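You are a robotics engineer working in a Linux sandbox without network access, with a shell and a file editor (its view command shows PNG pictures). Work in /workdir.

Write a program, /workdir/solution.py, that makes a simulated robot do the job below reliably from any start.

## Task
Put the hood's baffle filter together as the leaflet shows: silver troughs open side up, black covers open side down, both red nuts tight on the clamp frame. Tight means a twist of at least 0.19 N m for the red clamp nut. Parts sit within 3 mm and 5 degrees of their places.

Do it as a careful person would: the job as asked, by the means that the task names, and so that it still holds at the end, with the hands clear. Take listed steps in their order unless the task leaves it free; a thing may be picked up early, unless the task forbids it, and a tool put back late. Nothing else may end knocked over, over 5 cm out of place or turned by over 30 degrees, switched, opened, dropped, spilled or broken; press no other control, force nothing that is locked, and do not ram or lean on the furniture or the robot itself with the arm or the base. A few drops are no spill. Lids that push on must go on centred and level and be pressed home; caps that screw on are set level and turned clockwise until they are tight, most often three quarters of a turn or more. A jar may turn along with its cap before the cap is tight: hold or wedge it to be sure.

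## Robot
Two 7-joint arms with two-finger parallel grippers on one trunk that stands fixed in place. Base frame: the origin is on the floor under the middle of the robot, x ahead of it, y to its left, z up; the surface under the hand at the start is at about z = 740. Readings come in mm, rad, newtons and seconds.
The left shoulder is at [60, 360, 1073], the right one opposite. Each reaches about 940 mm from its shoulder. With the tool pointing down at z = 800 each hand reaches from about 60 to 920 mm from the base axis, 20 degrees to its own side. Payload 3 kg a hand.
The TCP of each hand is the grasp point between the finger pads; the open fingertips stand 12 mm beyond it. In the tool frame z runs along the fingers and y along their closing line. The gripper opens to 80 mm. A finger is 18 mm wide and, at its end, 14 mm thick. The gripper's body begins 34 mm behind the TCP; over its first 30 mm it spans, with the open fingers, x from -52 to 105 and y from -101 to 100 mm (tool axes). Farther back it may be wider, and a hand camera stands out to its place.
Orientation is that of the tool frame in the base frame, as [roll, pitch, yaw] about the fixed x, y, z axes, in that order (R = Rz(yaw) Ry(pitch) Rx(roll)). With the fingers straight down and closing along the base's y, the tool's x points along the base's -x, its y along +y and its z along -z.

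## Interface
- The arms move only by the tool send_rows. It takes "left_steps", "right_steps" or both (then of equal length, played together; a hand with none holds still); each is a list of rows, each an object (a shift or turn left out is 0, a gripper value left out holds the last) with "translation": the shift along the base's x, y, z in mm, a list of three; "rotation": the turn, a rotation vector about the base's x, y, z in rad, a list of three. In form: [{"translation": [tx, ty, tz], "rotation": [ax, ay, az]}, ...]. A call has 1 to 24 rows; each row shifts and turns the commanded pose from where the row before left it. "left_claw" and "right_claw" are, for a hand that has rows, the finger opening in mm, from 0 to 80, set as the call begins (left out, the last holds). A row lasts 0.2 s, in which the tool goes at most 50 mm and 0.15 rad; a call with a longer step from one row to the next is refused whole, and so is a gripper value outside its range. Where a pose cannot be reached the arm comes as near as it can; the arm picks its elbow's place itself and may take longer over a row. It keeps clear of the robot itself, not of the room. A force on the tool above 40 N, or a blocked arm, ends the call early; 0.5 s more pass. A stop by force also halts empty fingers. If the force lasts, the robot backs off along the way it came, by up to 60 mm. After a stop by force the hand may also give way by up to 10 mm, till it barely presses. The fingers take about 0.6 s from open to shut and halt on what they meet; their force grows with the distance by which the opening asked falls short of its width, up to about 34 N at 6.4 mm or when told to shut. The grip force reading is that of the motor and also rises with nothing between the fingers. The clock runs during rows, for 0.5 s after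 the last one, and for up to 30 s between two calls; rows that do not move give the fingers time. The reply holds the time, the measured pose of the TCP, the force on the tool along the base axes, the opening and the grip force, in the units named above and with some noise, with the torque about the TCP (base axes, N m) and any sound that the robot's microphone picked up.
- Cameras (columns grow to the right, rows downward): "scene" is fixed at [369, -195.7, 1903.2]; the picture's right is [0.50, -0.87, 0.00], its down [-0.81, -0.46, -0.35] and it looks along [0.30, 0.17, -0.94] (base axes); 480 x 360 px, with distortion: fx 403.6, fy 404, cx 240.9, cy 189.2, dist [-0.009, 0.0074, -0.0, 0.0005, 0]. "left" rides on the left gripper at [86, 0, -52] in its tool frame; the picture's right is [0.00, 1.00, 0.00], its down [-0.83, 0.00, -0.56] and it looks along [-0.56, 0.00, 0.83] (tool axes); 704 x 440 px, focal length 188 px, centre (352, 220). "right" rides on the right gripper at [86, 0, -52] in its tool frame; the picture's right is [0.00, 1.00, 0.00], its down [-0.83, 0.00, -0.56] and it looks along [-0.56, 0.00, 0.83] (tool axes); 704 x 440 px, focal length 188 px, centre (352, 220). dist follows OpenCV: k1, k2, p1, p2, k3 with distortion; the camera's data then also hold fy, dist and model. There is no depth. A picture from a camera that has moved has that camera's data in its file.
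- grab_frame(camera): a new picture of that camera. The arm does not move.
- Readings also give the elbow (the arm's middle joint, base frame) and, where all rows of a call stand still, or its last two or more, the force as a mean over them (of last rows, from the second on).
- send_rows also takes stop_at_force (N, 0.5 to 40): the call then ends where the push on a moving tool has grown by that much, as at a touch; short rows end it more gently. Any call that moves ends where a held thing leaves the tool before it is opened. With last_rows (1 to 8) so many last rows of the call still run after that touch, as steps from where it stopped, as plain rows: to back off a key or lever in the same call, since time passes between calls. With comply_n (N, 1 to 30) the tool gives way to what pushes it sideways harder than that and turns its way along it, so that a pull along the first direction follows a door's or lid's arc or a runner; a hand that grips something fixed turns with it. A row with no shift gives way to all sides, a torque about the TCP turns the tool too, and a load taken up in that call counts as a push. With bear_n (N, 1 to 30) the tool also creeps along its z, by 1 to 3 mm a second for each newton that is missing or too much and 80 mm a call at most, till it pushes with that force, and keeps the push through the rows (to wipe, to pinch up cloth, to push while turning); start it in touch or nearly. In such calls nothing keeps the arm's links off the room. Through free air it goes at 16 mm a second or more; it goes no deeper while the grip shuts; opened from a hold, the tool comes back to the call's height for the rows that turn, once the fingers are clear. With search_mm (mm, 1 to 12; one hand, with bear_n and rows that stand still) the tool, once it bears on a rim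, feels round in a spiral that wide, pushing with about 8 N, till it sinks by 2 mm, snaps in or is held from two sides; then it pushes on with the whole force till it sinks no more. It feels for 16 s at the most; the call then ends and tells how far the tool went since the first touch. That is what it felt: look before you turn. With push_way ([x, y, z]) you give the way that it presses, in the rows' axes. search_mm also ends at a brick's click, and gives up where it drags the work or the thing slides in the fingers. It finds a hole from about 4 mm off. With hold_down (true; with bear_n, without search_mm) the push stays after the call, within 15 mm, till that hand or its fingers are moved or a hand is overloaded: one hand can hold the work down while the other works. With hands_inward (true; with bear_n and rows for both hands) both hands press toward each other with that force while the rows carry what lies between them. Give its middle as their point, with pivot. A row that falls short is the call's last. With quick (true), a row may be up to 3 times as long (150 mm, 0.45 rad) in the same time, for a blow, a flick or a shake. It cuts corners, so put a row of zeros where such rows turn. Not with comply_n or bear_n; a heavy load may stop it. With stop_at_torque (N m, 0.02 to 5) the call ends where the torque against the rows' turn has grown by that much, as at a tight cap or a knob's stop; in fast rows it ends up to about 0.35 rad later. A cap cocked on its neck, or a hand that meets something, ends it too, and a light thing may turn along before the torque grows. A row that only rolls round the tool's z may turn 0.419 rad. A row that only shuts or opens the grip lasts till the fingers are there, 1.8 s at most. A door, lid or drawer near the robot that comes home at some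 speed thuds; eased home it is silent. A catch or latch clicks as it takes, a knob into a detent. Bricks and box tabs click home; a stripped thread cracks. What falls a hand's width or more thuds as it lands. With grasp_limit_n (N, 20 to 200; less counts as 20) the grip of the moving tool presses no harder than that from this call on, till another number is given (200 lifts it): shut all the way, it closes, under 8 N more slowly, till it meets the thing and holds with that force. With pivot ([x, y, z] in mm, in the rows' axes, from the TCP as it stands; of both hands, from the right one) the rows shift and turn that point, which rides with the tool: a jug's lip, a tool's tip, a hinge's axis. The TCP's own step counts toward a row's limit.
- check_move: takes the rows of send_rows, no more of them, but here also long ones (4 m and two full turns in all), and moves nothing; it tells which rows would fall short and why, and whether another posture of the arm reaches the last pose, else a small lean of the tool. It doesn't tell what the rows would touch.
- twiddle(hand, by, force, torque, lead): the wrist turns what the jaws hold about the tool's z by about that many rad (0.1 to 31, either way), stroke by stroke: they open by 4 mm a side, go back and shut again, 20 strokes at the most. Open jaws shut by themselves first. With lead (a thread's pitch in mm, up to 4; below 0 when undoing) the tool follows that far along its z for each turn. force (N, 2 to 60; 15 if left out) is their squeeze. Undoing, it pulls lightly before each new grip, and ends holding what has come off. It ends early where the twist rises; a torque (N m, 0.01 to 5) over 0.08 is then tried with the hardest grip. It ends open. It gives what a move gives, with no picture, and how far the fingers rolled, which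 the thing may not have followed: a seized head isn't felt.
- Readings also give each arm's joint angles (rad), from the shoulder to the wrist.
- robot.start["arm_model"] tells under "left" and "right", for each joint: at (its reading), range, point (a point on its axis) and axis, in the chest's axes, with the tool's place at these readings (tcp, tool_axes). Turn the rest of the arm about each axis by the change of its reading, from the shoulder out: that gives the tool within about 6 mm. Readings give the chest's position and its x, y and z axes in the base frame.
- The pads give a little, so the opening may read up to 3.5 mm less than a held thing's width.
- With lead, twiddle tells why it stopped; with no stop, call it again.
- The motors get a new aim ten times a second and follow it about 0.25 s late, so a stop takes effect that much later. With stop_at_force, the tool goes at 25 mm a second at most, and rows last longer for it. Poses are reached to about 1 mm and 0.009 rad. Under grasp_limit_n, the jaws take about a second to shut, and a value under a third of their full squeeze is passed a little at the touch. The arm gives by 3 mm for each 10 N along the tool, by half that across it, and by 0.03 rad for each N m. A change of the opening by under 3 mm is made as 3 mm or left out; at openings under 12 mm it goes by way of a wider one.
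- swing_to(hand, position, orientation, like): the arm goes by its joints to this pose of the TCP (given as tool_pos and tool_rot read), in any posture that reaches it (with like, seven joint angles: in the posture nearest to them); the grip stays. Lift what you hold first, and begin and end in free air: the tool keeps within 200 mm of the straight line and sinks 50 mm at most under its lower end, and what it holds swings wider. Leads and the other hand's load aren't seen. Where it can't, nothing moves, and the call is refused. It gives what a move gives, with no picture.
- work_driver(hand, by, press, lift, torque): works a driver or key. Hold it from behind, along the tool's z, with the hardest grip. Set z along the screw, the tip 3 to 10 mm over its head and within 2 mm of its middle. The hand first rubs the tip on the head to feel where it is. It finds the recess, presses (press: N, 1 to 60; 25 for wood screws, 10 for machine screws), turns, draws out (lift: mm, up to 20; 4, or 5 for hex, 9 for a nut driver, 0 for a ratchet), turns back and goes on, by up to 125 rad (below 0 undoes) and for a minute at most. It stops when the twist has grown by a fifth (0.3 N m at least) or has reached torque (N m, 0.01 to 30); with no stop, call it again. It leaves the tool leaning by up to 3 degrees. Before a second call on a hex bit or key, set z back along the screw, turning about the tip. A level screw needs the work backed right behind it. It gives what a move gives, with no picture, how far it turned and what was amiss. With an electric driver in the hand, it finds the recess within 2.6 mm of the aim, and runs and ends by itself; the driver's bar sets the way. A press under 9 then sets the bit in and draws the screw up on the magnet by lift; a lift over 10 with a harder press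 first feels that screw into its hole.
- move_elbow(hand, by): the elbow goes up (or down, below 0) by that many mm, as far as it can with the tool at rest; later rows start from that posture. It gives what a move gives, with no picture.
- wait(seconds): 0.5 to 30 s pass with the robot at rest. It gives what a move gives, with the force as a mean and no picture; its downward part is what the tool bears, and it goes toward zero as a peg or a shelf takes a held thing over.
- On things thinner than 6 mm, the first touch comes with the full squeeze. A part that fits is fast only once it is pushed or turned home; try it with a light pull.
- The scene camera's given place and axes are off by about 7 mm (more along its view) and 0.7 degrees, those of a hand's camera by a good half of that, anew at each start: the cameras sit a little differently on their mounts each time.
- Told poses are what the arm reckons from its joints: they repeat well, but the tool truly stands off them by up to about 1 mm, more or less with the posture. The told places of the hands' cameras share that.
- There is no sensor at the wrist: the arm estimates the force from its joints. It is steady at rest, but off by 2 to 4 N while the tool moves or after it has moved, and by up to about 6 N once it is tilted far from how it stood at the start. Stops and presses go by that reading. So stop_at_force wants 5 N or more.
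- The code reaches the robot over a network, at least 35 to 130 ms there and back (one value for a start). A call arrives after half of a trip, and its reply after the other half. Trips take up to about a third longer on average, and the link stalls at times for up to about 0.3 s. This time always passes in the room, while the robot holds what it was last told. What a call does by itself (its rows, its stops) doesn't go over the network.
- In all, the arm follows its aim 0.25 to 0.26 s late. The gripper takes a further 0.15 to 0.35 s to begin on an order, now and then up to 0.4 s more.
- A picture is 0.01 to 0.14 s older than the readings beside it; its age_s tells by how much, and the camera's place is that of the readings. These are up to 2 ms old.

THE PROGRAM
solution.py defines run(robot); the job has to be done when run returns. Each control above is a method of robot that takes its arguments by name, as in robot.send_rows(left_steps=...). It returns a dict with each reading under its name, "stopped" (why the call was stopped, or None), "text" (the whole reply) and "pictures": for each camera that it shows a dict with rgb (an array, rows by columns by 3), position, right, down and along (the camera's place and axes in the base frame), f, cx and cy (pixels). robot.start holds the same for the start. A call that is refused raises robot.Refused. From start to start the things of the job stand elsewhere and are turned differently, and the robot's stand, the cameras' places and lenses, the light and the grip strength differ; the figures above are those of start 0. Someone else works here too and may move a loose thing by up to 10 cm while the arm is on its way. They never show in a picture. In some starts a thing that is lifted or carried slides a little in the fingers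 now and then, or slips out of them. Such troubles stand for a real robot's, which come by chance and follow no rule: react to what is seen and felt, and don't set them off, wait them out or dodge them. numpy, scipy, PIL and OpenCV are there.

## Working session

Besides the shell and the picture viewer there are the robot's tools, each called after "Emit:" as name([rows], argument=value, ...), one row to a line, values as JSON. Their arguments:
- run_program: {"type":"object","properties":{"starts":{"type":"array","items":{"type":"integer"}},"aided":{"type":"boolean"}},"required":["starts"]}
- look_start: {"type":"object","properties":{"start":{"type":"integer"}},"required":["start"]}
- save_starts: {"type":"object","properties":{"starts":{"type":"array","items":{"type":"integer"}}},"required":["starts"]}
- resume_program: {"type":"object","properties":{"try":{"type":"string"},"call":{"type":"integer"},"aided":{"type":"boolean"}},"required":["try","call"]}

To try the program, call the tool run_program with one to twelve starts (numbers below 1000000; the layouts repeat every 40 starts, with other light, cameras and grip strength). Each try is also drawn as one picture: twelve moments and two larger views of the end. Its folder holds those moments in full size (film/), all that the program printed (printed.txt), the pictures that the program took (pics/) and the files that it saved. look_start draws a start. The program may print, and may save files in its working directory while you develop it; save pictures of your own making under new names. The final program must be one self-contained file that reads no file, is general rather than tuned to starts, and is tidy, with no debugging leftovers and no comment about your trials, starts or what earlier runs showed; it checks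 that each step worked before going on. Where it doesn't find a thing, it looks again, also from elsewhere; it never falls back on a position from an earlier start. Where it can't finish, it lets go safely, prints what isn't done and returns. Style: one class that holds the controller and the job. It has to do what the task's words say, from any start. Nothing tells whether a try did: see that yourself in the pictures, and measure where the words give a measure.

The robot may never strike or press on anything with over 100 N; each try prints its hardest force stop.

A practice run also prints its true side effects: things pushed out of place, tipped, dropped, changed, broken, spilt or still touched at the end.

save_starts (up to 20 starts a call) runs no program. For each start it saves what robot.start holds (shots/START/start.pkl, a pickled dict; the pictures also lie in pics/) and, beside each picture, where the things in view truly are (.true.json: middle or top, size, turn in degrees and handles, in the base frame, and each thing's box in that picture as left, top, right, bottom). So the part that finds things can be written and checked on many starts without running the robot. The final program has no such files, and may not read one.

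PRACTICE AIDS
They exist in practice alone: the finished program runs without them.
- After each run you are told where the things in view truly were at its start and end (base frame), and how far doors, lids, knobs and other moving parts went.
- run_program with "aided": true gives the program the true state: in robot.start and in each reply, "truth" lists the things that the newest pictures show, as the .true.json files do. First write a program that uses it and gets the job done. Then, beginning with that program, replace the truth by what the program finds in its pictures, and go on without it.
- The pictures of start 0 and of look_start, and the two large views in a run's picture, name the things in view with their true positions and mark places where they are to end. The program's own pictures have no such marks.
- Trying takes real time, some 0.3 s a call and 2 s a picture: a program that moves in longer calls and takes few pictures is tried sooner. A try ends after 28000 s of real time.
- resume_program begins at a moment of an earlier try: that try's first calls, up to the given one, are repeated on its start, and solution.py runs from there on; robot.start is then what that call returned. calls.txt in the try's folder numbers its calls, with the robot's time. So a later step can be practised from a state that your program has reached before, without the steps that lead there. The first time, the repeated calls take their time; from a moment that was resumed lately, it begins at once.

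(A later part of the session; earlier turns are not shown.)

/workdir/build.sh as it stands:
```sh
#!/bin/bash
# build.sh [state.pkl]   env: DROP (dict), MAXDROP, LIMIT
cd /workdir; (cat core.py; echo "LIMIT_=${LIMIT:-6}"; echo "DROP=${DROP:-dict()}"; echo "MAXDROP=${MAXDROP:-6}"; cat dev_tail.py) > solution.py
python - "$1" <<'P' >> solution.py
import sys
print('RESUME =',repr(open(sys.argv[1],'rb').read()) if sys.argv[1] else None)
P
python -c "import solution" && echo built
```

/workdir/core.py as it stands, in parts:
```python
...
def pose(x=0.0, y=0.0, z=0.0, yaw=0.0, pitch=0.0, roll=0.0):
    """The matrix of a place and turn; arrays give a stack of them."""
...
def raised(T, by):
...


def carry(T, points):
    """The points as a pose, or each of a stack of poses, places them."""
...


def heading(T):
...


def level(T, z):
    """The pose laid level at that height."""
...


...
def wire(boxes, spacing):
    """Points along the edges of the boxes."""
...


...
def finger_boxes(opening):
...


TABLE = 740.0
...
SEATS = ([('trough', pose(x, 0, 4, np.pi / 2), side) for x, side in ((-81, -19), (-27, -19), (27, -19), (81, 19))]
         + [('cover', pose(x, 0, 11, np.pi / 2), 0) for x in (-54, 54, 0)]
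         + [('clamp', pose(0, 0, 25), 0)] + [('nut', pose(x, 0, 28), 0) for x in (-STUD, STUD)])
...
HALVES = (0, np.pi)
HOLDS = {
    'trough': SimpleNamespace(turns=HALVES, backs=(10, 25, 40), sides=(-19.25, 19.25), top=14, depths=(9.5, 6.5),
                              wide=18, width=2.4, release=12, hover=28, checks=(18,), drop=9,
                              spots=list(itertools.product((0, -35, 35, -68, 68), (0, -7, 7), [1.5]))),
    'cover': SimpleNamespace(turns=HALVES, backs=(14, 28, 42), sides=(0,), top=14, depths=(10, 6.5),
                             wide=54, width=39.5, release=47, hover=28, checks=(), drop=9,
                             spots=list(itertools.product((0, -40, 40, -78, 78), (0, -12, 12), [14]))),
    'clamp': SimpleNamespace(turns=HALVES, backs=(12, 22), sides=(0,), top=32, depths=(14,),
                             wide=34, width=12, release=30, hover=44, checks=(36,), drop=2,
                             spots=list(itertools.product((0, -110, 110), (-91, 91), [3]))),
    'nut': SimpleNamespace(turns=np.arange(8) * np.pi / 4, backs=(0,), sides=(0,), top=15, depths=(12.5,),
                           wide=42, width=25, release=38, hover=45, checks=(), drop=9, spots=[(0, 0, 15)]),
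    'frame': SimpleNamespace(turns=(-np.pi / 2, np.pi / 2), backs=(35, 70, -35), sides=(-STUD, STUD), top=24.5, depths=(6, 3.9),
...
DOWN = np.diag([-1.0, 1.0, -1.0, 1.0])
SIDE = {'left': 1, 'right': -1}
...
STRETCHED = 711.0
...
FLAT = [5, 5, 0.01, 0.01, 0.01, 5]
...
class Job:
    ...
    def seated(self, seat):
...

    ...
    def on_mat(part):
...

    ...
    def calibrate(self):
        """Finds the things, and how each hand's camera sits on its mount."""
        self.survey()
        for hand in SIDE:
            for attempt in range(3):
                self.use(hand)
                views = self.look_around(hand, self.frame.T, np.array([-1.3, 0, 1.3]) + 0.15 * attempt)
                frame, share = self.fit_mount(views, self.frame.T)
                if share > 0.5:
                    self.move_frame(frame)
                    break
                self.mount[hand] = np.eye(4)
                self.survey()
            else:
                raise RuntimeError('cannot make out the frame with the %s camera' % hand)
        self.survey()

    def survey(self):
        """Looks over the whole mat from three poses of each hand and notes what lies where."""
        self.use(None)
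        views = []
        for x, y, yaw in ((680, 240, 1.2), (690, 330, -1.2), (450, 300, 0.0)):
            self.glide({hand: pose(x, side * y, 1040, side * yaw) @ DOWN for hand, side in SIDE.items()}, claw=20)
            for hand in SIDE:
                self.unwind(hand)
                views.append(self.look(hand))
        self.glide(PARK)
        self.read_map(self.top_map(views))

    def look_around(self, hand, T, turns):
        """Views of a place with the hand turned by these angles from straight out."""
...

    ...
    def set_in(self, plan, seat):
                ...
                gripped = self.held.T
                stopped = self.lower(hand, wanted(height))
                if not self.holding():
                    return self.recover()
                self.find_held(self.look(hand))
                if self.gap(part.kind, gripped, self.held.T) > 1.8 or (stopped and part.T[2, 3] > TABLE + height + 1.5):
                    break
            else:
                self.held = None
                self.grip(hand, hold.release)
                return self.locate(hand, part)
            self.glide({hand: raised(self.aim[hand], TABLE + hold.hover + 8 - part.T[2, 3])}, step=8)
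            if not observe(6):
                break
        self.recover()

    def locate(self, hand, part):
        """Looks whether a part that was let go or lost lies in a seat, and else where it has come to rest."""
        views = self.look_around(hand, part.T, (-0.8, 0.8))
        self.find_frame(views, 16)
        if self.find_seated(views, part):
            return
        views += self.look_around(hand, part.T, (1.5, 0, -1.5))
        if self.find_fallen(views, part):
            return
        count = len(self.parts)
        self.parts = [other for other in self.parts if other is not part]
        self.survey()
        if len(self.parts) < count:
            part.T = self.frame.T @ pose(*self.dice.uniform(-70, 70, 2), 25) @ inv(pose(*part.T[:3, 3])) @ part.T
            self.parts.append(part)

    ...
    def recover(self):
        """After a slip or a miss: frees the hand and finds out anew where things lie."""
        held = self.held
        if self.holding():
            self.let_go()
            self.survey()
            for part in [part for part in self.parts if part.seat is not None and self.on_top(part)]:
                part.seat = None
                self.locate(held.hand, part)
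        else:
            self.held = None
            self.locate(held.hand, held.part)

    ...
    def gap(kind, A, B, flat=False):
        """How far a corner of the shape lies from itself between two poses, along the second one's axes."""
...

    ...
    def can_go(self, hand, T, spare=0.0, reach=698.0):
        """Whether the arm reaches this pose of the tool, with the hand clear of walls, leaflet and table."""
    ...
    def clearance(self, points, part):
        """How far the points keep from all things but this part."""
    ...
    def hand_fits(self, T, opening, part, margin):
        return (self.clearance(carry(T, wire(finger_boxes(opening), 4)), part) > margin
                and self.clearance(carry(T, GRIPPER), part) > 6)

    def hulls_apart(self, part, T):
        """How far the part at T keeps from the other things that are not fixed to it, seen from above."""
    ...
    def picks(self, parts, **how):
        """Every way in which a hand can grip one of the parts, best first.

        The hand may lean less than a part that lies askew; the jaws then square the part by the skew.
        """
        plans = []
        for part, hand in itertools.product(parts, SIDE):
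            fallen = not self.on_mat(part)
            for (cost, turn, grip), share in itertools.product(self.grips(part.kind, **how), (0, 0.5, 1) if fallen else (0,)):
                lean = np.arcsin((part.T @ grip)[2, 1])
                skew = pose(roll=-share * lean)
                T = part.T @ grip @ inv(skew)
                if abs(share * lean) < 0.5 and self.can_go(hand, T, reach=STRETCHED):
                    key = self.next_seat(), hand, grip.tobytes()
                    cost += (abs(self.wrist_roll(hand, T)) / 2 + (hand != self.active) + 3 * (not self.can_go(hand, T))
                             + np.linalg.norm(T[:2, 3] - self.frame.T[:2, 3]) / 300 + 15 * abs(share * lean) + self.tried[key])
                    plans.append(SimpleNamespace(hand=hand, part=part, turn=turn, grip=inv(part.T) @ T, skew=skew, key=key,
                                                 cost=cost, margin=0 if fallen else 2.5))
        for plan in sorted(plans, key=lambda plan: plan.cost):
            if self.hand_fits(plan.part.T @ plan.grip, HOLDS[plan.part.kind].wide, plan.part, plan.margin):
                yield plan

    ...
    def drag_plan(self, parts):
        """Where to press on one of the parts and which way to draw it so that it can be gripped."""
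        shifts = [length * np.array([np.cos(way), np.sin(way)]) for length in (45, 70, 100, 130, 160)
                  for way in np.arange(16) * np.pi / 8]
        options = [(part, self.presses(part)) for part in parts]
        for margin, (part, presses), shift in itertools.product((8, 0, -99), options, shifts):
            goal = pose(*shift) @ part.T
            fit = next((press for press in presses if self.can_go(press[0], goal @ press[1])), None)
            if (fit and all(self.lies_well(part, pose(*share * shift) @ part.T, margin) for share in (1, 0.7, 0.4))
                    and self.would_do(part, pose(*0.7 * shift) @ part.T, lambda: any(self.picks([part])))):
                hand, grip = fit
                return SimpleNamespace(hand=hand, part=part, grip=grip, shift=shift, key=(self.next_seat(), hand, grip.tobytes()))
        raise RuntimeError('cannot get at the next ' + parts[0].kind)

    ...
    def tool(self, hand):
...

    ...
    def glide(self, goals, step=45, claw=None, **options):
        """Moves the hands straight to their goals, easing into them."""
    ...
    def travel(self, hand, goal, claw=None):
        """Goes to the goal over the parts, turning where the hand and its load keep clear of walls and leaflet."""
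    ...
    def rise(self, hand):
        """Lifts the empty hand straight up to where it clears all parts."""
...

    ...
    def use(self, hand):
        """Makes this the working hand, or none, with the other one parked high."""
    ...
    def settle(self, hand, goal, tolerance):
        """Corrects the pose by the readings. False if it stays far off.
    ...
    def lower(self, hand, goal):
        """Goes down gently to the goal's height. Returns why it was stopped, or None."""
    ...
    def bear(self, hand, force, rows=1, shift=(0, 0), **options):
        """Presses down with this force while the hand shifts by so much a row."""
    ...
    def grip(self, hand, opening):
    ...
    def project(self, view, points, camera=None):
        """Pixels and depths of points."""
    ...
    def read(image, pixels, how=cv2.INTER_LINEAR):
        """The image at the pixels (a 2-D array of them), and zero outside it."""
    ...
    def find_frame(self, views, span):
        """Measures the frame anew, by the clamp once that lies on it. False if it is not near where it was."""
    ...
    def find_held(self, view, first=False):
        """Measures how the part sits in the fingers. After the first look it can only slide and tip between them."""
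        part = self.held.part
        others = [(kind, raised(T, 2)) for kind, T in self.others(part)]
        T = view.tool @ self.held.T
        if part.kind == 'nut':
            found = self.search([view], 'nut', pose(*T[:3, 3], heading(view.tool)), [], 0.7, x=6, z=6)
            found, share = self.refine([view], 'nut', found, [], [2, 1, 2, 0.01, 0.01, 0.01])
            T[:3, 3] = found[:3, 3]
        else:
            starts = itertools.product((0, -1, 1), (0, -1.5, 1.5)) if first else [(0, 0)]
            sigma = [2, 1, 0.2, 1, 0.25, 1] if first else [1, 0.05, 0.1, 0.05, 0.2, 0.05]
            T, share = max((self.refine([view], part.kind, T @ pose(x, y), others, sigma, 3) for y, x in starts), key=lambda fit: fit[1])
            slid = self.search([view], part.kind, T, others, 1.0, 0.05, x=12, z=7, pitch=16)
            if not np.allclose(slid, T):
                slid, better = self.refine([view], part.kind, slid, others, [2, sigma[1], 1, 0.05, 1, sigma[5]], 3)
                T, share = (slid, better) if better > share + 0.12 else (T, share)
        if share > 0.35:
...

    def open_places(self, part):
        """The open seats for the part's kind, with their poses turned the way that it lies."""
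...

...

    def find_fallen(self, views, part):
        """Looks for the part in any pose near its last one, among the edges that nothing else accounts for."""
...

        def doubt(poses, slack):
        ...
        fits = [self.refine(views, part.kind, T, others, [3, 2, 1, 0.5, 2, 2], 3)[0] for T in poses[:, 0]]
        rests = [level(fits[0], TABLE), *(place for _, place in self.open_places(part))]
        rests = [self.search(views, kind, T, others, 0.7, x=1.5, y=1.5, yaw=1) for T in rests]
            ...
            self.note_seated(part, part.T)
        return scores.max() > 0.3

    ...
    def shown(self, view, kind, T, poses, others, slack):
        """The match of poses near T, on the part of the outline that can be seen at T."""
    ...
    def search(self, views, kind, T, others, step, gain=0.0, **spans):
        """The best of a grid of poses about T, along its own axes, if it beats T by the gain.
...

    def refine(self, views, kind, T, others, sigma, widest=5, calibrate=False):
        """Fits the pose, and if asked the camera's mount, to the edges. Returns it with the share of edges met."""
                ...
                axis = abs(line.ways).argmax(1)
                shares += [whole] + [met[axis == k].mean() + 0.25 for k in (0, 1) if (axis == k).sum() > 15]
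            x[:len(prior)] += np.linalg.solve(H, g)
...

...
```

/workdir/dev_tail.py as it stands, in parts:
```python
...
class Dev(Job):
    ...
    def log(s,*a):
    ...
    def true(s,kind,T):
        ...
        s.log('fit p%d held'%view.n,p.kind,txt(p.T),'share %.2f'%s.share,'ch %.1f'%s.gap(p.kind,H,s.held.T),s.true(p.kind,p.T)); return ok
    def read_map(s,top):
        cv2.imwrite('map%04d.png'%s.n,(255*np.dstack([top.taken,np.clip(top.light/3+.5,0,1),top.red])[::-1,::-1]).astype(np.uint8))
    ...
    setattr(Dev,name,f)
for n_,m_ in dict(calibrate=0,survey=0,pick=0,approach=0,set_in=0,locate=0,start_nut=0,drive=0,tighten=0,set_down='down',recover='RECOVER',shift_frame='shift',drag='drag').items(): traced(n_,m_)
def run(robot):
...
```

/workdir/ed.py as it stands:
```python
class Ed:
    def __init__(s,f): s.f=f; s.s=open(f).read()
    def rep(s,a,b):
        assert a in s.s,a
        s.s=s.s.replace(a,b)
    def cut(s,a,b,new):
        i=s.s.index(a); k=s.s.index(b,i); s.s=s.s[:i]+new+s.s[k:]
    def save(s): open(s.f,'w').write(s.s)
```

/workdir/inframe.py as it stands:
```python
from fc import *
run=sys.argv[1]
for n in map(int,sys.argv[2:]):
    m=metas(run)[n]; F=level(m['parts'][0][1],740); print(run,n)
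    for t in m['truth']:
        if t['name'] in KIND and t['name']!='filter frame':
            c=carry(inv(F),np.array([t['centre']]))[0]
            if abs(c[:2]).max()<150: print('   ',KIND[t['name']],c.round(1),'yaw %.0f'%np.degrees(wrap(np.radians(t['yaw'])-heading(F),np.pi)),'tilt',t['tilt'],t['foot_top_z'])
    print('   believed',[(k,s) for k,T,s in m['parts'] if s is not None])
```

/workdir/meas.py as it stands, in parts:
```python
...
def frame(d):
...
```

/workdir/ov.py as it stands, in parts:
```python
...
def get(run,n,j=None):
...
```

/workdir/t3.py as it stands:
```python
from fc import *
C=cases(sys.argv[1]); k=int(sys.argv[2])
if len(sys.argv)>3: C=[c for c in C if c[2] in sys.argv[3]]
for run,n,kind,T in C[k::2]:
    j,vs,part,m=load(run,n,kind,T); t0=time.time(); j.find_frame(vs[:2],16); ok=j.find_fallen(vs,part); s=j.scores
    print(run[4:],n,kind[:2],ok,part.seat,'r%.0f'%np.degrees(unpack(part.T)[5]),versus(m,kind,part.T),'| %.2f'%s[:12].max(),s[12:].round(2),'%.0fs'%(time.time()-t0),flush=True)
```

```bash
cd /workdir && python lg.py 024_start6 362 580 f | cut -c1-150 | grep -v "^p[0-9]* frame" | head -90; python lg.py 024_start6 505 520 | cut -c1-200
```

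```text
p362 cover (654.3 -72.4 750.0|y173.8) s0.41 d[ 1.3 -1.4 -1. ] yaw -0.2 tilt 0
FALLEN p369 cover True (653.4 -71.7 750.2|y174.2 p0.7 r-5.3) d[ 0.3 -1.4 -0.8] yaw 0.2 tilt 0
< UNSEATED
> pick left cover grip(14.0 -0.0 16.0|y180.0) at(653.4 -71.7 750.2|y174.2 p0.7 r-5.3)
> approach left cover
p372 cover (653.6 -72.5 748.3|y173.9 p1.3 r-1.7) s0.97 d[ 0.4 -1.7 -2.7] yaw -0.1 tilt 0
p374 cover (653.6 -73.1 749.6|y173.6 p0.9 r-0.4) s0.84 d[ 0.5 -2.1 -1.5] yaw -0.4 tilt 0
p379 held cover (655.8 -74.3 793.1|y174.0 p0.9 r-0.5) s0.85 ch 1.7 d[ 1.7 -2.4 -1.9] yaw 0.0 tilt 0
> set_in left cover
p381 held cover (625.3 -70.2 793.8|y174.1 p0.1 r-0.3) s0.52 ch 0.2 d[ 1.3 -2.2 -1.2] yaw 0.1 tilt 1
INJECT
> recover
> locate left
p397 cover (654.9 -71.5 751.0|y173.5) s0.31 d[13.9 -1.5 -6. ] yaw -0.5 tilt 6
FALLEN p403 cover True (641.2 -70.2 756.0|y173.9 p-5.9 r-4.3) d[ 0.9 -0.8 -1.1] yaw -0.1 tilt 6
< UNSEATED
> pick left cover grip(-14.0 0.0 16.0|y0.0) at(641.2 -70.2 756.0|y173.9 p-5.9 r-4.3)
> approach left cover
p406 cover (641.3 -69.9 754.9|y173.9 p-6.7 r-3.5) s0.96 d[ 1. -0.4 -2.1] yaw -0.1 tilt 6
p408 cover (641.0 -70.3 755.2|y174.0 p-6.6 r-0.4) s0.86 d[ 0.8 -0.5 -1.9] yaw 0.0 tilt 6
p413 held cover (640.3 -70.1 802.9|y173.7 p-6.6 r-0.2) s0.72 ch 0.9 d[ 0.1 -0.2 -1.1] yaw -0.3 tilt 6
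> set_in left cover
p416 held cover (624.9 -70.1 797.6|y-6.3 p2.2 r-0.0) s0.74 ch 6.3 d[ 0.2 -1.1 1.6] yaw -0.3 tilt 1
p421 held cover (654.0 -73.5 767.8|y-6.1 p0.1 r-0.1) s0.52 ch 0.2 d[ 0. -0.5 1.8] yaw -0.1 tilt 1
p423 held cover (654.1 -73.4 768.1|y-6.0 p0.1 r-0.1) s0.53 ch 0.2 d[ 0.2 -0.4 1.1] yaw -0.0 tilt 1
>> stopped in row 4 (left hand): the force on the tool changed by as much as was asked; the commanded pose now lies on the rows line,as far along as t
p425 held cover (653.9 -72.9 763.3|y-6.0 p0.1 r-0.1) s0.49 ch 0.1 d[-0.1 0.2 1.3] yaw -0.0 tilt 4
p427 held cover (652.6 -73.0 771.5|y-6.0 p-3.8 r-0.1) s0.62 ch 10.8 d[-1.9 0. -3.6] yaw -0.0 tilt 4
p431 held cover (653.9 -73.1 768.3|y-5.7 p-0.6 r-0.2) s0.49 ch 1.4 d[-4.1 -0. -3.7] yaw -0.7 tilt 0
p433 held cover (654.0 -73.6 768.3|y-6.1 p-0.3 r0.1) s0.54 ch 0.2 d[-4. 0.4 -2.7] yaw -0.1 tilt 1
>> stopped in row 5 (left hand): the force on the tool changed by as much as was asked; the commanded pose now lies on the rows line,as far along as t
p435 held cover (660.4 -73.9 758.0|y-6.3 p-4.4 r-0.0) s0.72 ch 7.1 d[ 1.9 -0.8 -5. ] yaw -0.3 tilt 5
p437 held cover (660.8 -74.2 776.4|y-6.3 p-4.5 r-0.0) s0.73 ch 0.2 d[ 1.3 -1.1 -4.6] yaw -0.3 tilt 5
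p441 held cover (653.8 -73.1 768.4|y-5.9 p-0.2 r0.1) s0.64 ch 0.2 d[ 0.7 -0.2 -4.6] yaw 0.1 tilt 0
p443 held cover (655.4 -73.5 768.1|y-5.9 p-0.2 r0.1) s0.60 ch 0.4 d[ 1.4 -0.5 -4.9] yaw -0.9 tilt 0
p445 held cover (653.2 -73.3 753.6|y-6.2 p0.7 r0.2) s0.63 ch 2.4 d[-0.7 -0.3 -4.4] yaw -0.2 tilt 1
p447 held cover (653.3 -73.0 775.8|y-6.0 p0.7 r0.1) s0.63 ch 0.2 d[-0.7 -0. -4.2] yaw -0.0 tilt 1
> recover
> set_down
> survey
mat [580,-611,220,1078] leaflet (970.0 -14.0 740.0|y0.0)
> locate left
p471 trough (657.6 -44.5 743.3|y-6.7) s0.40 d[ 0.6 0.5 -0.7] yaw -0.7 tilt 0
FALLEN p478 trough True (658.0 -44.5 744.0|y-5.6) d[1. 0.5 0. ] yaw 0.4 tilt 0
> locate left
p483 trough (651.6 -100.5 742.9|y-6.3) s0.33 d[ 0.6 -1.5 -1.1] yaw -0.3 tilt 0
FALLEN p490 trough True (651.7 -99.1 744.0|y-6.4) d[ 0.7 -0.1 0. ] yaw -0.4 tilt 0
> locate left
p495 cover (664.7 34.7 750.1|y174.0) s0.49 d[ 0.7 -1.3 -0.9] yaw -0.0 tilt 0
FALLEN p502 cover True (665.5 35.2 751.0|y174.1) d[ 1.5 -0.8 0. ] yaw 0.1 tilt 0
> pick right cover grip(14.0 -0.0 16.0|y180.0) at(478.0 -119.0 740.0|y129.0)
> approach right cover
p504 cover (480.3 -120.2 740.0|y129.5) s0.97 d[ 0.3 0.8 -0. ] yaw 0.5 tilt 0
p506 cover (480.8 -120.3 740.0|y129.5) s0.96 d[ 0.8 0.7 -0. ] yaw 0.5 tilt 0
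p512 held cover (481.7 -120.0 792.0|y129.6 p0.0 r-0.1) s0.39 ch 0.9 d[0.7 1. 0. ] yaw -0.4 tilt 0
> set_in right cover
p514 held cover (623.7 -70.2 794.1|y174.6 p0.8 r-0.4) s0.98 ch 0.2 d[-0.4 0.7 0.1] yaw -0.4 tilt 1
>> stopped in row 4 (left hand): the force on the tool passed its limit at 43 N (the readings are from after the stop) (hand on the other arm); the co
>> stopped in row 4 (right hand): the force on the tool passed its limit at 40 N (the readings are from after the stop) (hand on the other arm); the c
p524 held cover (652.9 -71.0 768.2|y174.7 p0.4 r0.0) s0.81 ch 0.1 d[-0.2 1. 0.2] yaw -0.3 tilt 0
p532 held cover (653.2 -71.5 767.6|y174.5 p-1.2 r0.0) s0.80 ch 2.6 d[-0.7 1.5 -0.4] yaw -0.5 tilt 1
p534 held cover (653.4 -72.1 767.6|y174.0 p-0.5 r-0.1) s0.72 ch 0.1 d[-0.6 0.9 -0.4] yaw 0.0 tilt 0
p539 held cover (653.9 -72.1 767.7|y174.2) s0.78 ch 0.1 d[-0.1 0.9 -0.3] yaw 0.2 tilt 1
>> stopped in row 4 (right hand): the force on the tool changed by as much as was asked (hand on the other arm); the commanded pose now lies on the ro
p541 held cover (655.3 -71.9 761.8|y174.2 p3.5 r-0.4) s0.75 ch 5.4 d[-0.1 1.1 -1.2] yaw 0.2 tilt 3
p543 held cover (654.5 -72.8 772.7|y174.2 p3.2 r0.6) s0.73 ch 0.0 d[ 0.2 1.3 -1.3] yaw 0.2 tilt 3
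p553 held cover (653.4 -71.8 768.1|y174.4 p0.2 r0.0) s0.72 ch 0.2 d[ 0.3 1.2 -0.9] yaw 0.4 tilt 0
>> stopped in row 4 (right hand): the force on the tool changed by as much as was asked (hand on the other arm); the commanded pose now lies on the ro
p555 held cover (655.3 -69.2 764.1|y174.9 p1.0 r-0.7) s0.82 ch 0.3 d[ 0.2 0.7 -1.9] yaw -0.1 tilt 1
p557 held cover (654.0 -71.1 772.2|y174.7 p0.4 r0.4) s0.89 ch 0.1 d[-0.1 1. -1.8] yaw -0.3 tilt 0
p562 held cover (654.3 -71.8 768.0|y174.3 p-0.0 r0.1) s0.89 ch 0.1 d[ 0.3 1.2 -1. ] yaw 0.3 tilt 0
>> stopped in row 4 (right hand): the force on the tool changed by as much as was asked (hand on the other arm); the commanded pose now lies on the ro
p564 held cover (655.7 -70.2 764.0|y174.4 p0.8 r-0.5) s0.89 ch 0.5 d[-0.4 0.7 -2. ] yaw -0.6 tilt 3
p566 held cover (654.9 -71.7 773.4|y174.3 p2.5 r0.5) s0.97 ch 5.0 d[-0.4 0.4 -0.6] yaw 0.3 tilt 3
> recover
> set_down
> survey
#505 r4 (472.4 -108.8 792.2|y-50.5 p-0.2 r-0.1) o 54.2 F [1.2,-0.5,-1.9]
p506 cover (480.8 -120.3 740.0|y129.5) s0.96 d[ 0.8 0.7 -0. ] yaw 0.5 tilt 0
#507 r4 (471.1 -109.1 776.2|y-50.5 p0.2 r-0.1) o 54.2 F [-0.1,-0.2,-1.2]
#508 r3 (471.4 -109.4 775.7|y-50.4 p0.0 r0.3) o 54.2 F [0.0,-0.5,-1.1]
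#509 r5 (471.5 -109.9 756.6|y-50.4 p0.0 r0.3) o 54.2 F [0.6,0.5,-0.9] {saf}
#510 r1 (471.5 -109.9 756.7|y-50.4 p0.0 r0.2) o 39.6 F [0.4,0.2,-0.8] {right_claw: 0}
#511 r6 (471.7 -109.9 808.8|y-50.4 p0.0 r0.3) o 39.6 F [0.4,1.4,-1.0]
p512 held cover (481.7 -120.0 792.0|y129.6 p0.0 r-0.1) s0.39 ch 0.9 d[0.7 1. 0. ] yaw -0.4 tilt 0
> set_in right cover
#513 r10 (609.0 -70.2 810.7|y-5.4 p-0.8 r0.6) o 39.6 F [-7.0,-3.7,-1.6]
p514 held cover (623.7 -70.2 794.1|y174.6 p0.8 r-0.4) s0.98 ch 0.2 d[-0.4 0.7 0.1] yaw -0.4 tilt 1
p514 frame (659.2 -17.9 740.1|y-95.8) s0.77 d[0.2 1.1 0.1] yaw 0.2 tilt 0
#515 r4 (630.0 -67.1 810.6|y-1.5 p-4.4 r1.5) o 39.6 F [-30.0,-4.1,1.5]
#516 r4 (630.1 -67.9 791.2|y-1.7 p-4.1 r1.9) o 39.6 F [-2.8,1.2,-11.8]
>> stopped in row 4 (left hand): the force on the tool passed its limit at 43 N (the readings are from after the stop) (hand on the other arm); the commanded pose is now the measured one
#517 r5 (634.2 -63.7 792.3|y-2.8 p-4.0 r2.2) o 39.6 F [-16.9,2.4,4.1]
#518 r5 (634.8 -67.3 787.3|y-3.9 p-2.2 r0.8) o 39.6 F [-29.0,4.0,6.9]
#519 r4 (637.1 -74.2 782.7|y-4.8 p-0.2 r-0.6) o 39.6 F [-1.3,-1.6,-1.9]
>> stopped in row 4 (right hand): the force on the tool passed its limit at 40 N (the readings are from after the stop) (hand on the other arm); the commanded pose is now the measured one
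#520 r3 (637.4 -71.9 783.8|y-5.6 p-0.4 r-0.1) o 39.6 F [-3.2,-1.3,-4.5]
```

```bash
cd /workdir && grep -h "> drag" runs/02[34]*/log.txt | grep -v "740.0|" | cut -c1-160; python lg.py 024_start11 427 480 f | cut -c1-170 | grep -v "^p[0-9]* frame"; python inframe.py 024_start11 438; python lg.py 024_start11 443 452 | cut -c1-230
```

```text
> drag left trough grip(0.0 0.0 13.5|y-75.0 p0.0 r0.0) at(716.7 168.3 745.1|y2.1 p0.2 r-0.7) shift[  0. 160.]
> recover
> locate right
p431 clamp (601.0 -20.0 766.1|y-20.1 p-0.0 r0.1) s0.61 d[1. 1. 0.8] yaw -0.1 tilt 0
FALLEN p438 nut True (640.2 -158.6 740.0|y-5.3) d[1.2 1.4 0.5] yaw -42.3 tilt 0
< UNSEATED
> drag right nut grip(0.0 0.0 27.0|y60.0) at(640.2 -158.6 740.0|y-5.3) shift[-32. -32.]
> approach right nut
p441 nut (640.3 -158.5 740.0|y-5.3) s0.79 d[1.3 1.5 0.5] yaw -42.3 tilt 0
p443 nut (640.3 -158.7 740.0|y-5.3) s0.83 d[1.3 1.3 0.5] yaw -42.3 tilt 0
>> stopped in row 5 (right hand): the force on the tool passed its limit at 40 N (the readings are from after the stop); the commanded pose is now the measured one
> pick right nut grip(0.0 0.0 14.5|y45.0) at(608.5 -190.6 740.0|y-5.3)
> approach right nut
p453 nut (625.6 -171.7 740.0|y-5.3) s0.54 d[-3.4 -3.7 0.5] yaw -43.3 tilt 0
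< approach FAILED
< pick FAILED
> pick right nut grip(0.0 0.0 14.5|y90.0) at(625.6 -171.7 740.0|y-5.3)
> approach right nut
p455 nut (629.9 -167.2 740.0|y-5.3) s0.94 d[0.9 0.8 0.5] yaw -43.3 tilt 0
p457 nut (629.8 -167.2 740.0|y-5.3) s0.89 d[0.8 0.8 0.5] yaw -43.3 tilt 0
p463 held nut (629.9 -168.2 808.9|y-5.3) s0.78 ch 0.7 d[0.9 0.8 0.4] yaw -43.3 tilt 0
> set_in right nut
p465 held nut (681.4 -70.5 808.9|y-65.4 p-0.2 r0.0) s0.85 ch 2.2 d[ 2.4 1.6 -0.6] yaw -43.4 tilt 0
p465 clamp (601.7 -19.7 765.3|y-20.1 p0.1 r0.1) s0.68 d[1.7 1.3 0.1] yaw -0.1 tilt 0
p470 held nut (707.1 -57.9 784.8|y-64.9 p-0.2 r0.0) s0.89 ch 0.5 d[ 3.1 1.1 -0.7] yaw -43.9 tilt 0
p470 clamp (601.7 -19.6 765.5|y-20.1 p0.0 r0.1) s0.71 d[1.7 1.4 0.2] yaw -0.1 tilt 0
> start_nut 8
> drive right
p475 nut (705.3 -61.5 772.8|y160.0) s0.83 d[ 0.3 -1.5 -1.7] yaw -69.0 tilt 0
> tighten right
024_start11 438
    trough [-80.5   1.1  11. ] yaw 0 tilt 0 [744.0, 758.0]
    trough [-26.1   0.7  11. ] yaw 0 tilt 0 [744.0, 758.0]
    trough [26.7  1.8 11. ] yaw 0 tilt 0 [744.0, 758.0]
    trough [81.1  1.4 11. ] yaw 0 tilt 0 [744.0, 758.0]
    cover [-54.    1.2  18. ] yaw 0 tilt 0 [751.0, 765.0]
    cover [ 0.5  0.7 18. ] yaw 0 tilt 0 [751.0, 765.0]
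    cover [54.5  1.3 18. ] yaw 0 tilt 0 [751.0, 765.0]
    clamp [ 1.4  1.1 41. ] yaw 0 tilt 0 [765.0, 797.0]
    nut [-32.5 117.5   7. ] yaw -60 tilt 0 [740.0, 755.0]
    nut [-82.8 118.4   7. ] yaw 57 tilt 0 [740.0, 755.0]
   believed [('clamp', 7), ('trough', 0), ('trough', 2), ('trough', 1), ('trough', 3), ('cover', 6), ('cover', 4), ('cover', 5)]
p443 nut (640.3 -158.7 740.0|y-5.3) s0.83 d[1.3 1.3 0.5] yaw -42.3 tilt 0
#444 r4 (639.6 -159.2 786.5|y54.9 p-0.4 r0.0) o 0.0 F [-0.2,0.7,0.1]
#445 r3 (639.5 -158.6 787.6|y55.0 p0.1 r-0.1) o 0.0 F [0.0,-0.3,0.9]
#446 r3 (640.6 -159.4 787.0|y54.5 p0.0 r0.4) o 0.0 F [-1.4,0.1,0.0]
#447 r5 (640.5 -158.7 767.8|y54.6 p0.0 r0.3) o 0.0 F [0.4,0.4,1.9] {saf}
#448 r3 (640.7 -158.7 767.8|y54.6 p0.0 r0.3) o 0.0 F [-0.8,-0.2,5.8] {bear_n: 6}
#449 r7 (629.0 -170.2 767.9|y54.6 p-0.2 r0.0) o 7.2 F [0.4,-3.0,7.5] {bear_n: 6}
>> stopped in row 5 (right hand): the force on the tool passed its limit at 40 N (the readings are from after the stop); the commanded pose is now the measured one
#450 r9 (628.6 -170.0 859.9|y54.6 p-0.2 r0.0) o 0.0 F [-0.9,-1.2,-0.9]
> pick right nut grip(0.0 0.0 14.5|y45.0) at(608.5 -190.6 740.0|y-5.3)
> approach right nut
#451 t681 swing r0 (628.6 -169.7 860.3|y54.7 p-0.1 r0.1) o 0.0 F [-1.2,-0.4,-0.4]
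#452 r4 (608.6 -191.2 853.7|y39.7 p-0.1 r0.1) o 42.5 F [-0.4,-0.4,0.4] {right_claw: 42}
```

```bash
cd /workdir && python lg.py 024_start11 690 800 f | cut -c1-150 | grep -v "^p[0-9]* frame" | grep -v "tighten" | head -70;  python lg.py 024_start11 800 935 f | cut -c1-150 | grep -v "^p[0-9]* frame" | grep -v "tighten" | tail -22
```

```text
>> stopped in row 5 (right hand): the force on the tool changed by as much as was asked; the commanded pose now lies on the rows line,as far along as 
< pick FAILED
> pick right nut grip(0.0 0.0 14.5|y-90.0) at(451.6 5.8 733.8|y-113.3 p-0.8 r-0.5)
> approach right nut
p697 nut (448.6 7.4 732.9|y-113.3 p-0.8 r-1.7) s0.72 d[-0.2 1.4 -6.6] yaw -11.3 tilt 180
p699 nut (447.1 7.7 733.2|y-113.3 p-0.8 r-2.5) s0.73 d[-1.6 1.6 -6.3] yaw -11.3 tilt 180
>> stopped in row 5 (right hand): the force on the tool changed by as much as was asked; the commanded pose now lies on the rows line,as far along as 
< pick FAILED
> pick right nut grip(0.0 0.0 14.5|y-135.0 p0.0 r-1.2) at(447.1 7.7 733.2|y-113.3 p-0.8 r-2.5)
> approach right nut
p705 nut (449.0 8.5 732.1|y-113.3 p-0.5 r-2.2) s0.67 d[ 0.3 2.4 -7.4] yaw -11.3 tilt 180
p707 nut (447.9 9.9 732.9|y-113.3 p-0.5 r-2.9) s0.75 d[-0.7 3.8 -6.6] yaw -11.3 tilt 180
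>> stopped in row 5 (right hand): the force on the tool changed by as much as was asked; the commanded pose now lies on the rows line,as far along as 
< pick FAILED
> pick left nut grip(0.0 0.0 14.5|y45.0 p0.0 r2.4) at(447.9 9.9 732.9|y-113.3 p-0.5 r-2.9)
> approach left nut
p716 nut (450.0 5.7 733.8|y-113.3 p-0.7 r-0.7) s0.83 d[ 1.1 -0.3 -5.7] yaw -11.3 tilt 180
p718 nut (450.2 5.8 734.6|y-113.3 p-0.7 r0.5) s0.86 d[ 1.2 -0.1 -4.9] yaw -11.3 tilt 180
>> stopped in row 6 (left hand): the force on the tool changed by as much as was asked; the commanded pose now lies on the rows line,as far along as t
< pick FAILED
> pick left nut grip(0.0 0.0 15.9|y90.0 p10.0 r0.0) at(450.2 5.8 734.6|y-113.3 p-0.7 r0.5) goal(440.0 0.0 740.0|y-113.3)
> approach left nut
p724 nut (450.7 6.3 733.4|y-113.3 p-0.6 r-1.4) s0.87 d[ 1.9 0.3 -6.1] yaw -11.3 tilt 180
p726 nut (450.3 6.3 734.5|y-113.3 p-0.7 r-0.2) s0.83 d[ 1.4 0.4 -5. ] yaw -11.3 tilt 180
>> stopped in row 6 (left hand): the force on the tool changed by as much as was asked; the commanded pose now lies on the rows line,as far along as t
< pick FAILED
> pick left nut grip(0.0 0.0 15.9|y-90.0 p10.0 r0.0) at(450.3 6.3 734.5|y-113.3 p-0.7 r-0.2) goal(440.0 0.0 740.0|y-113.3)
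> approach left nut
p734 nut (449.2 6.9 734.0|y-113.3 p-0.5 r-1.0) s0.84 d[ 0.3 0.9 -5.5] yaw -11.3 tilt 180
p736 nut (448.5 7.0 734.2|y-113.3 p-0.4 r-1.6) s0.85 d[-0.2 0.9 -5.3] yaw -11.3 tilt 180
>> stopped in row 6 (left hand): the force on the tool changed by as much as was asked; the commanded pose now lies on the rows line,as far along as t
< pick FAILED
> pick left nut grip(0.0 -0.0 14.5|y45.0) at(448.5 7.0 734.2|y-113.3 p-0.4 r-1.6)
> approach left nut
p741 nut (449.8 6.0 733.8|y-113.3 p-0.5 r-0.4) s0.83 d[ 0.9 0. -5.7] yaw -11.3 tilt 180
p743 nut (450.2 5.9 734.8|y-113.3 p-0.4 r0.5) s0.82 d[ 1.1 -0. -4.7] yaw -11.3 tilt 180
>> stopped in row 5 (left hand): the force on the tool changed by as much as was asked; the commanded pose now lies on the rows line,as far along as t
< pick FAILED
> pick right nut grip(0.0 0.0 15.9|y90.0 p10.0 r0.0) at(450.2 5.9 734.8|y-113.3 p-0.4 r0.5) goal(440.0 0.0 740.0|y-113.3)
> approach right nut
p750 nut (450.2 6.2 734.1|y-113.3 p-0.4 r2.5) s0.80 d[ 1. 0.4 -5.4] yaw -11.3 tilt 180
p752 nut (451.8 6.0 732.7|y-113.3 p-0.8 r0.9) s0.77 d[ 2.7 0.1 -6.8] yaw -11.3 tilt 180
>> stopped in row 5 (right hand): the force on the tool changed by as much as was asked; the commanded pose now lies on the rows line,as far along as 
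< pick FAILED
> pick right nut grip(-0.0 -0.0 14.5|y-135.0) at(451.8 6.0 732.7|y-113.3 p-0.8 r0.9)
> approach right nut
p757 nut (449.2 7.8 732.5|y-113.3 p-0.5 r-1.8) s0.66 d[ 0.5 1.7 -7. ] yaw -11.3 tilt 180
p759 nut (448.3 9.5 733.2|y-113.3 p-0.4 r-2.7) s0.83 d[-0.4 3.4 -6.3] yaw -11.3 tilt 180
>> stopped in row 5 (right hand): the force on the tool changed by as much as was asked; the commanded pose now lies on the rows line,as far along as 
< pick FAILED
> pick right nut grip(0.0 -0.0 14.5|y-135.0 p0.0 r-2.2) at(448.3 9.5 733.2|y-113.3 p-0.4 r-2.7)
> approach right nut
p765 nut (449.1 8.8 731.7|y-113.3 p-0.3 r-1.3) s0.80 d[ 0.3 2.7 -7.8] yaw -11.3 tilt 180
p767 nut (448.1 10.1 732.7|y-113.3 p-0.1 r-1.5) s0.75 d[-0.7 4. -6.8] yaw -11.3 tilt 180
>> stopped in row 5 (right hand): the force on the tool changed by as much as was asked; the commanded pose now lies on the rows line,as far along as 
< pick FAILED
> pick left nut grip(0.0 -0.0 14.5|y45.0 p0.0 r0.6) at(448.1 10.1 732.7|y-113.3 p-0.1 r-1.5)
> approach left nut
p773 nut (450.0 5.8 733.6|y-113.3 p-0.3 r0.0) s0.83 d[ 1. -0.2 -5.9] yaw -11.3 tilt 180
p775 nut (450.2 5.8 734.5|y-113.3 p-0.4 r0.9) s0.83 d[ 1.1 -0.1 -5. ] yaw -11.3 tilt 180
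>> stopped in row 6 (left hand): the force on the tool changed by as much as was asked; the commanded pose now lies on the rows line,as far along as t
< pick FAILED
> pick right nut grip(0.0 -0.0 15.9|y-135.0 p10.0 r0.0) at(450.2 5.8 734.5|y-113.3 p-0.4 r0.9) goal(440.0 0.0 740.0|y-113.3)
> approach right nut
p782 nut (449.8 7.5 733.6|y-113.4 p-0.2 r-1.8) s0.64 d[ 1. 1.4 -5.9] yaw -11.4 tilt 180
p784 nut (448.7 8.7 733.0|y-113.3 p-0.4 r-1.8) s0.78 d[-0.1 2.6 -6.6] yaw -11.3 tilt 180
>> stopped in row 5 (right hand): the force on the tool changed by as much as was asked; the commanded pose now lies on the rows line,as far along as 
< pick FAILED
> pick right nut grip(0.0 0.0 14.5|y-135.0 p0.0 r-0.8) at(448.7 8.7 733.0|y-113.3 p-0.4 r-1.8)
> approach right nut
p889 nut (448.5 7.7 732.4|y-113.4 p-1.0 r-0.9) s0.73 d[-0.4 1.7 -7.1] yaw -11.4 tilt 180
p891 nut (447.0 7.8 733.1|y-113.4 p-1.0 r-2.3) s0.77 d[-1.7 1.8 -6.4] yaw -11.4 tilt 180
>> stopped in row 5 (right hand): the force on the tool changed by as much as was asked; the commanded pose now lies on the rows line,as far along as 
< pick FAILED
> pick right nut grip(-0.0 0.0 14.5|y-135.0 p0.0 r-2.4) at(447.0 7.8 733.1|y-113.4 p-1.0 r-2.3)
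> approach right nut
p897 nut (448.8 8.5 731.9|y-113.4 p-0.7 r-2.2) s0.79 d[ 0.1 2.5 -7.6] yaw -11.4 tilt 180
p899 nut (448.1 9.8 733.0|y-113.4 p-0.7 r-2.4) s0.75 d[-0.6 3.8 -6.5] yaw -11.4 tilt 180
>> stopped in row 5 (right hand): the force on the tool changed by as much as was asked; the commanded pose now lies on the rows line,as far along as 
< pick FAILED
> pick left nut grip(0.0 0.0 14.5|y45.0 p0.0 r2.2) at(448.1 9.8 733.0|y-113.4 p-0.7 r-2.4)
> approach left nut
p909 nut (450.2 5.5 733.7|y-113.4 p-0.9 r-0.2) s0.83 d[ 1.3 -0.4 -5.8] yaw -11.4 tilt 180
p911 nut (450.2 5.5 734.3|y-113.4 p-0.8 r0.5) s0.83 d[ 1.2 -0.3 -5.2] yaw -11.4 tilt 180
>> stopped in row 5 (left hand): the force on the tool changed by as much as was asked; the commanded pose now lies on the rows line,as far along as t
< pick FAILED
> pick right nut grip(-0.0 0.0 15.9|y-45.0 p10.0 r-0.0) at(450.2 5.5 734.3|y-113.4 p-0.8 r0.5) goal(440.0 0.0 740.0|y-113.4)
> approach right nut
p920 nut (449.3 7.0 733.6|y-113.4 p-1.0 r-1.6) s0.69 d[ 0.5 1.1 -5.9] yaw -11.4 tilt 180
p922 nut (447.5 6.2 732.8|y-113.4 p-0.6 r-1.5) s0.75 d[-1.3 0.2 -6.7] yaw -11.4 tilt 180
>> stopped in row 5 (right hand): the force on the tool changed by as much as was asked; the commanded pose now lies on the rows line,as far along as 
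< pick FAILED
```

```bash
cd /workdir && grep -H "FALLEN.*nut" runs/024*/log.txt | sed -E 's/runs\/|\/log.txt| +FALLEN//g' | cut -c1-150; grep -h "FALLEN" runs/02*/log.txt | awk '{print $3, $NF}' | sort | uniq -c | sort -k2,2 -k3n | awk '{printf "%s:%s x%s, ", $2,$3,$1}'; python - <<'E'
from fc import *
ims=[]
for run,n in (('024_start11',697),('024_start11',699),('024_start11',457),('024_start11',455)):
    j,v,m=get(run,n); p=min((p for p in j.parts if p.kind=='nut'),key=lambda p:np.linalg.norm(p.T[:2,3]-v.tool[:2,3]))
    c=j.project(v,carry(p.T,np.array([[0,0,10.]])))[0][0].astype(int)
    ims.append(cv2.resize(v.rgb[c[1]-40:c[1]+40,c[0]-40:c[0]+40],None,fx=4,fy=4,interpolation=cv2.INTER_CUBIC)[::-1,::-1])
cv2.imwrite('v/a.png',np.hstack(ims)[...,::-1])
E
```

```text
024_start11: p411 nut True (593.1 -141.0 740.0|y-30.2 p0.0 r0.0) TRUE d[1.1 1.  0.5] yaw 49.8 tilt 0
024_start11: p438 nut True (640.2 -158.6 740.0|y-5.3 p0.0 r0.0) TRUE d[1.2 1.4 0.5] yaw -42.3 tilt 0
024_start11: p574 nut True (526.0 -91.0 768.6|y4.4 p-2.6 r2.5) TRUE d[0.7 1.7 0.1] yaw -85.6 tilt 0
024_start11: p599 nut True (449.5 7.2 734.3|y-113.3 p0.9 r-1.7) TRUE d[ 0.6  1.  -5.2] yaw -11.3 tilt 180
024_start12: p537 nut True (481.0 -239.8 740.0|y-149.6 p0.0 r0.0) TRUE d[-0.   0.2  0.5] yaw 6.4 tilt 0
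024_start12: p569 nut True (682.6 160.1 740.0|y-75.1 p0.0 r0.0) TRUE d[ 0.6 -0.9  0.5] yaw 63.9 tilt 0
024_start12: p594 nut True (681.3 136.2 740.0|y-16.2 p0.0 r0.0) TRUE d[ 0.3 -0.8  0.5] yaw -50.2 tilt 0
024_start12: p619 nut True (681.1 124.2 740.0|y133.0 p0.0 r0.0) TRUE d[ 1.1 -0.8  0.5] yaw 51.0 tilt 0
024_start13: p536 nut True (515.3 -223.6 740.0|y-163.3 p0.0 r0.0) TRUE d[ 0.3 -0.6  0.5] yaw 81.7 tilt 0
024_start13: p572 nut True (559.3 36.3 774.5|y13.5 p-0.3 r0.0) TRUE d[ 0.2 -0.7 -0. ] yaw 47.5 tilt 0
024_start8: p470 nut True (734.0 91.6 771.2|y3.2 p-20.8 r2.6) TRUE d[-0.7  0.2  0.2] yaw 38.2 tilt 23
024_start8: p587 nut True (486.7 -194.0 740.0|y-138.0 p0.0 r0.0) TRUE d[-0.3 -0.   0.5] yaw -10.0 tilt 0
024_start8: p611 nut True (493.9 -45.7 740.0|y-141.8 p0.0 r0.0) TRUE d[-0.1 -0.7  0.5] yaw -14.8 tilt 0
clamp:8 x1, clamp:9 x1, cover:0 x16, cover:4 x1, cover:6 x2, cover:7 x1, cover:9 x1, cover:10 x1, cover:18 x1, cover:27 x1, nut:0 x11, nut:23 x1, nut:180 x1, trough:0 x30, trough:4 x1, trough:7 x2, trough:9 x3, trough:10 x3, trough:12 x1, trough:14 x1, trough:15 x1, trough:16 x3, 
```

View /workdir/v/a.png

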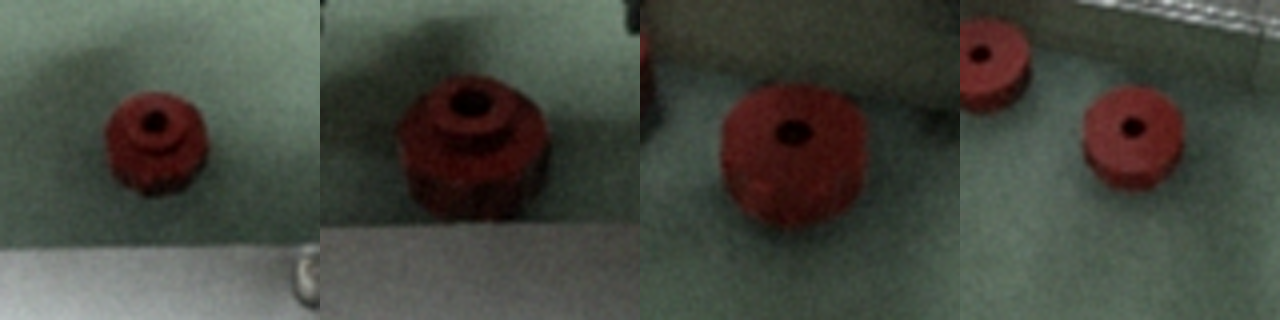

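```bash
cd /workdir && cp core.py core_024.py && cat > e1.py <<'E'
from ed import Ed
e=Ed('core.py')
e.rep("""        views = []
        for turn in turns:
""","""        self.use(hand)
        views = []
        for turn in turns:
""")
e.rep("""                self.use(hand)
                views = self.look_around(hand, self.frame.T""","""                views = self.look_around(hand, self.frame.T""")
e.rep("""                self.held = None
                self.grip(hand, hold.release)
                return self.locate(hand, part)
""","""                self.held = None
                self.grip(hand, hold.release)
                part.T = self.frame.T @ plan.seat
                return self.press_home(part, seat) or self.locate(hand, part)
""")
e.cut("    def locate(self, hand, part):","        count = len(self.parts)",'''    def press_home(self, part, seat):
        """Feels with the shut fingertips whether the part lies down in the seat, and rubs it in if it stands on an edge."""
        place = self.frame.T @ SEATS[seat][1]
        place = place @ pose(yaw=np.pi * (place[:3, 0] @ part.T[:3, 0] < 0))
        start = pose(*part.T[:2, 3], place[2, 3] + HOLDS[part.kind].middle + 12, heading(place))
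        ways = [(hand, start @ pose(yaw=turn) @ pose(-20) @ DOWN) for hand in SIDE for turn in HALVES]
        hand, T = min(ways, key=lambda way: (not self.can_go(*way, reach=STRETCHED), way[0] != self.active,
                                             -way[1][:3, 0] @ self.aim[way[0]][:3, 0]))

        def high():
            return self.tool(hand)[2, 3] - T[2, 3]

        self.use(hand)
        self.travel(hand, raised(T, 50), claw=0)
        self.glide({hand: raised(T, 28)})
        if self.settle(hand, raised(T, 28), 1.2):
            self.lower(hand, raised(T, -6))
            for shift in ((place - part.T)[:2, 3], *np.outer((3, -6, 3), place[:2, 1])):
                if 2.3 < high() < 16:
                    self.bear(hand, 6, rows=4, shift=shift / 4)
        part.seat = seat if abs(high()) < 2.3 else None
        self.rise(hand)
        if part.seat is not None:
            part.T = place
        return part.seat is not None

    def locate(self, hand, part, may_press=True):
        """Finds where a part that was lost or let go has come to rest."""
        views = self.look_around(hand, part.T, (-1.5, -0.8, 0, 0.8, 1.5))
        self.find_frame(views, 16)
        if self.find_fallen(views, part):
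            seat = self.seat_near(part)
            if may_press and seat is not None and not self.press_home(part, seat):
                self.locate(hand, part, may_press=False)
            return
''')
e.rep("""                part.seat = None
                self.locate(held.hand, part)
""","""                if not self.press_home(part, part.seat):
                    self.locate(held.hand, part)
""")
e.cut("    def open_places(self, part):","    def find_fallen(",'''    def seat_near(self, part):
        """The open seat that the part lies in or just over, or None."""
        for (seat, (kind, place, _)), turn in itertools.product(enumerate(SEATS), HALVES):
            if (kind == part.kind != 'nut' and not self.seated(seat)
                    and self.gap(kind, part.T, self.frame.T @ place @ pose(yaw=turn), flat=True) < 9):
                return seat
        return None

''')
e.cut("        rests = [level(fits[0], TABLE)","        return scores.max() > 0.3","""        T = self.search(views, kind, level(fits[0], TABLE), others, 0.7, x=1.5, y=1.5, yaw=1)
        T = level(self.refine(views, part.kind, T, others, FLAT, 2)[0], TABLE)
        fits += [T] * (self.clearance(carry(T, form.points), part) > -1.2)
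        scores = np.array([np.mean([self.shown(view, kind, T, T[None], others, 0.8) for view in views])
                           - doubt(T, 1.2) + 0.08 * (T[2, 3] == TABLE) for T in fits])
        if scores.max() > 0.3:
            part.T = fits[scores.argmax()]
""")
e.rep("fits += [T] * (self.clearance(carry(T, form.points), part) > -1.2)","""if self.clearance(carry(T, form.points), part) > -1.2:
            fits.append(T)""")
# holds
e.rep("top=14, depths=(9.5, 6.5),","top=14, middle=1.5, depths=(9.5, 6.5),")
e.rep("top=14, depths=(10, 6.5),","top=14, middle=14, depths=(10, 6.5),")
e.rep("top=32, depths=(14,),","top=32, middle=31.7, depths=(14,),")
e.rep("turns=np.arange(8) * np.pi / 4","turns=np.arange(16) * np.pi / 8")
e.rep("wide=42, width=25, release=38","wide=37, width=25, release=37")
# thin walls
e.rep("wire(finger_boxes(opening), 4)), part) > margin","wire(finger_boxes(opening), 2)), part) > margin")
e.rep("margin=0 if fallen else 2.5","margin=0.5 if fallen else 2.5")
# held: ends may be invisible
e.rep("def refine(self, views, kind, T, others, sigma, widest=5, calibrate=False):","def refine(self, views, kind, T, others, sigma, widest=5, lenience=0.25, calibrate=False):")
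e.rep("met[axis == k].mean() + 0.25 for","met[axis == k].mean() + lenience for")
e.rep("T @ pose(x, y), others, sigma, 3) for y, x","T @ pose(x, y), others, sigma, 3, 0.37) for y, x")
e.rep("[2, sigma[1], 1, 0.05, 1, sigma[5]], 3)","[2, sigma[1], 1, 0.05, 1, sigma[5]], 3, 0.37)")
# short drags in the frame
e.rep("""        shifts = [length * np.array([np.cos(way), np.sin(way)]) for length in (45, 70, 100, 130, 160)
                  for way in np.arange(16) * np.pi / 8]
""","""        in_frame = self.hulls_apart(parts[0], parts[0].T) < 0 and not self.on_mat(parts[0]) and parts[0].T[2, 3] < TABLE + 22
        shifts = [length * np.array([np.cos(way), np.sin(way)])
                  for length in ((12, 25) if in_frame else (45, 70, 100, 130, 160)) for way in np.arange(16) * np.pi / 8]
""")
e.save()
e=Ed('dev_tail.py')
e.rep("locate=0,","locate=0,press_home=0,")
e.rep("    def read_map(s,top):","""    def rise(s,hand):
        import sys
        f=sys._getframe(1)
        if f.f_code.co_name=='press_home': s.log('TOUCH',f.f_locals['part'].kind,'%.1f'%f.f_locals['high'](),s.true(f.f_locals['part'].kind,f.f_locals['place']))
        return Job.rise(s,hand)
    def read_map(s,top):""")
e.save()
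s=open('t3.py').read().replace("; s=j.scores","").replace(",'| %.2f'%s[:12].max(),s[12:].round(2)",",j.seat_near(part)")
open('t3.py','w').write(s)
E
python e1.py; grep -n "def travel" -A6 core.py; DROP="dict(trough=.3,cover=.3,clamp=.4,nut=.3)" MAXDROP=5 LIMIT=14 ./build.sh
```

```text
880:    def travel(self, hand, goal, claw=None):
881-        """Goes to the goal over the parts, turning where the hand and its load keep clear of walls and leaflet."""
882-        if not self.held:
883-            self.rise(hand)
884-            self.unwind(hand)
885-        points = GRIPPER
886-        if self.held:
built
```

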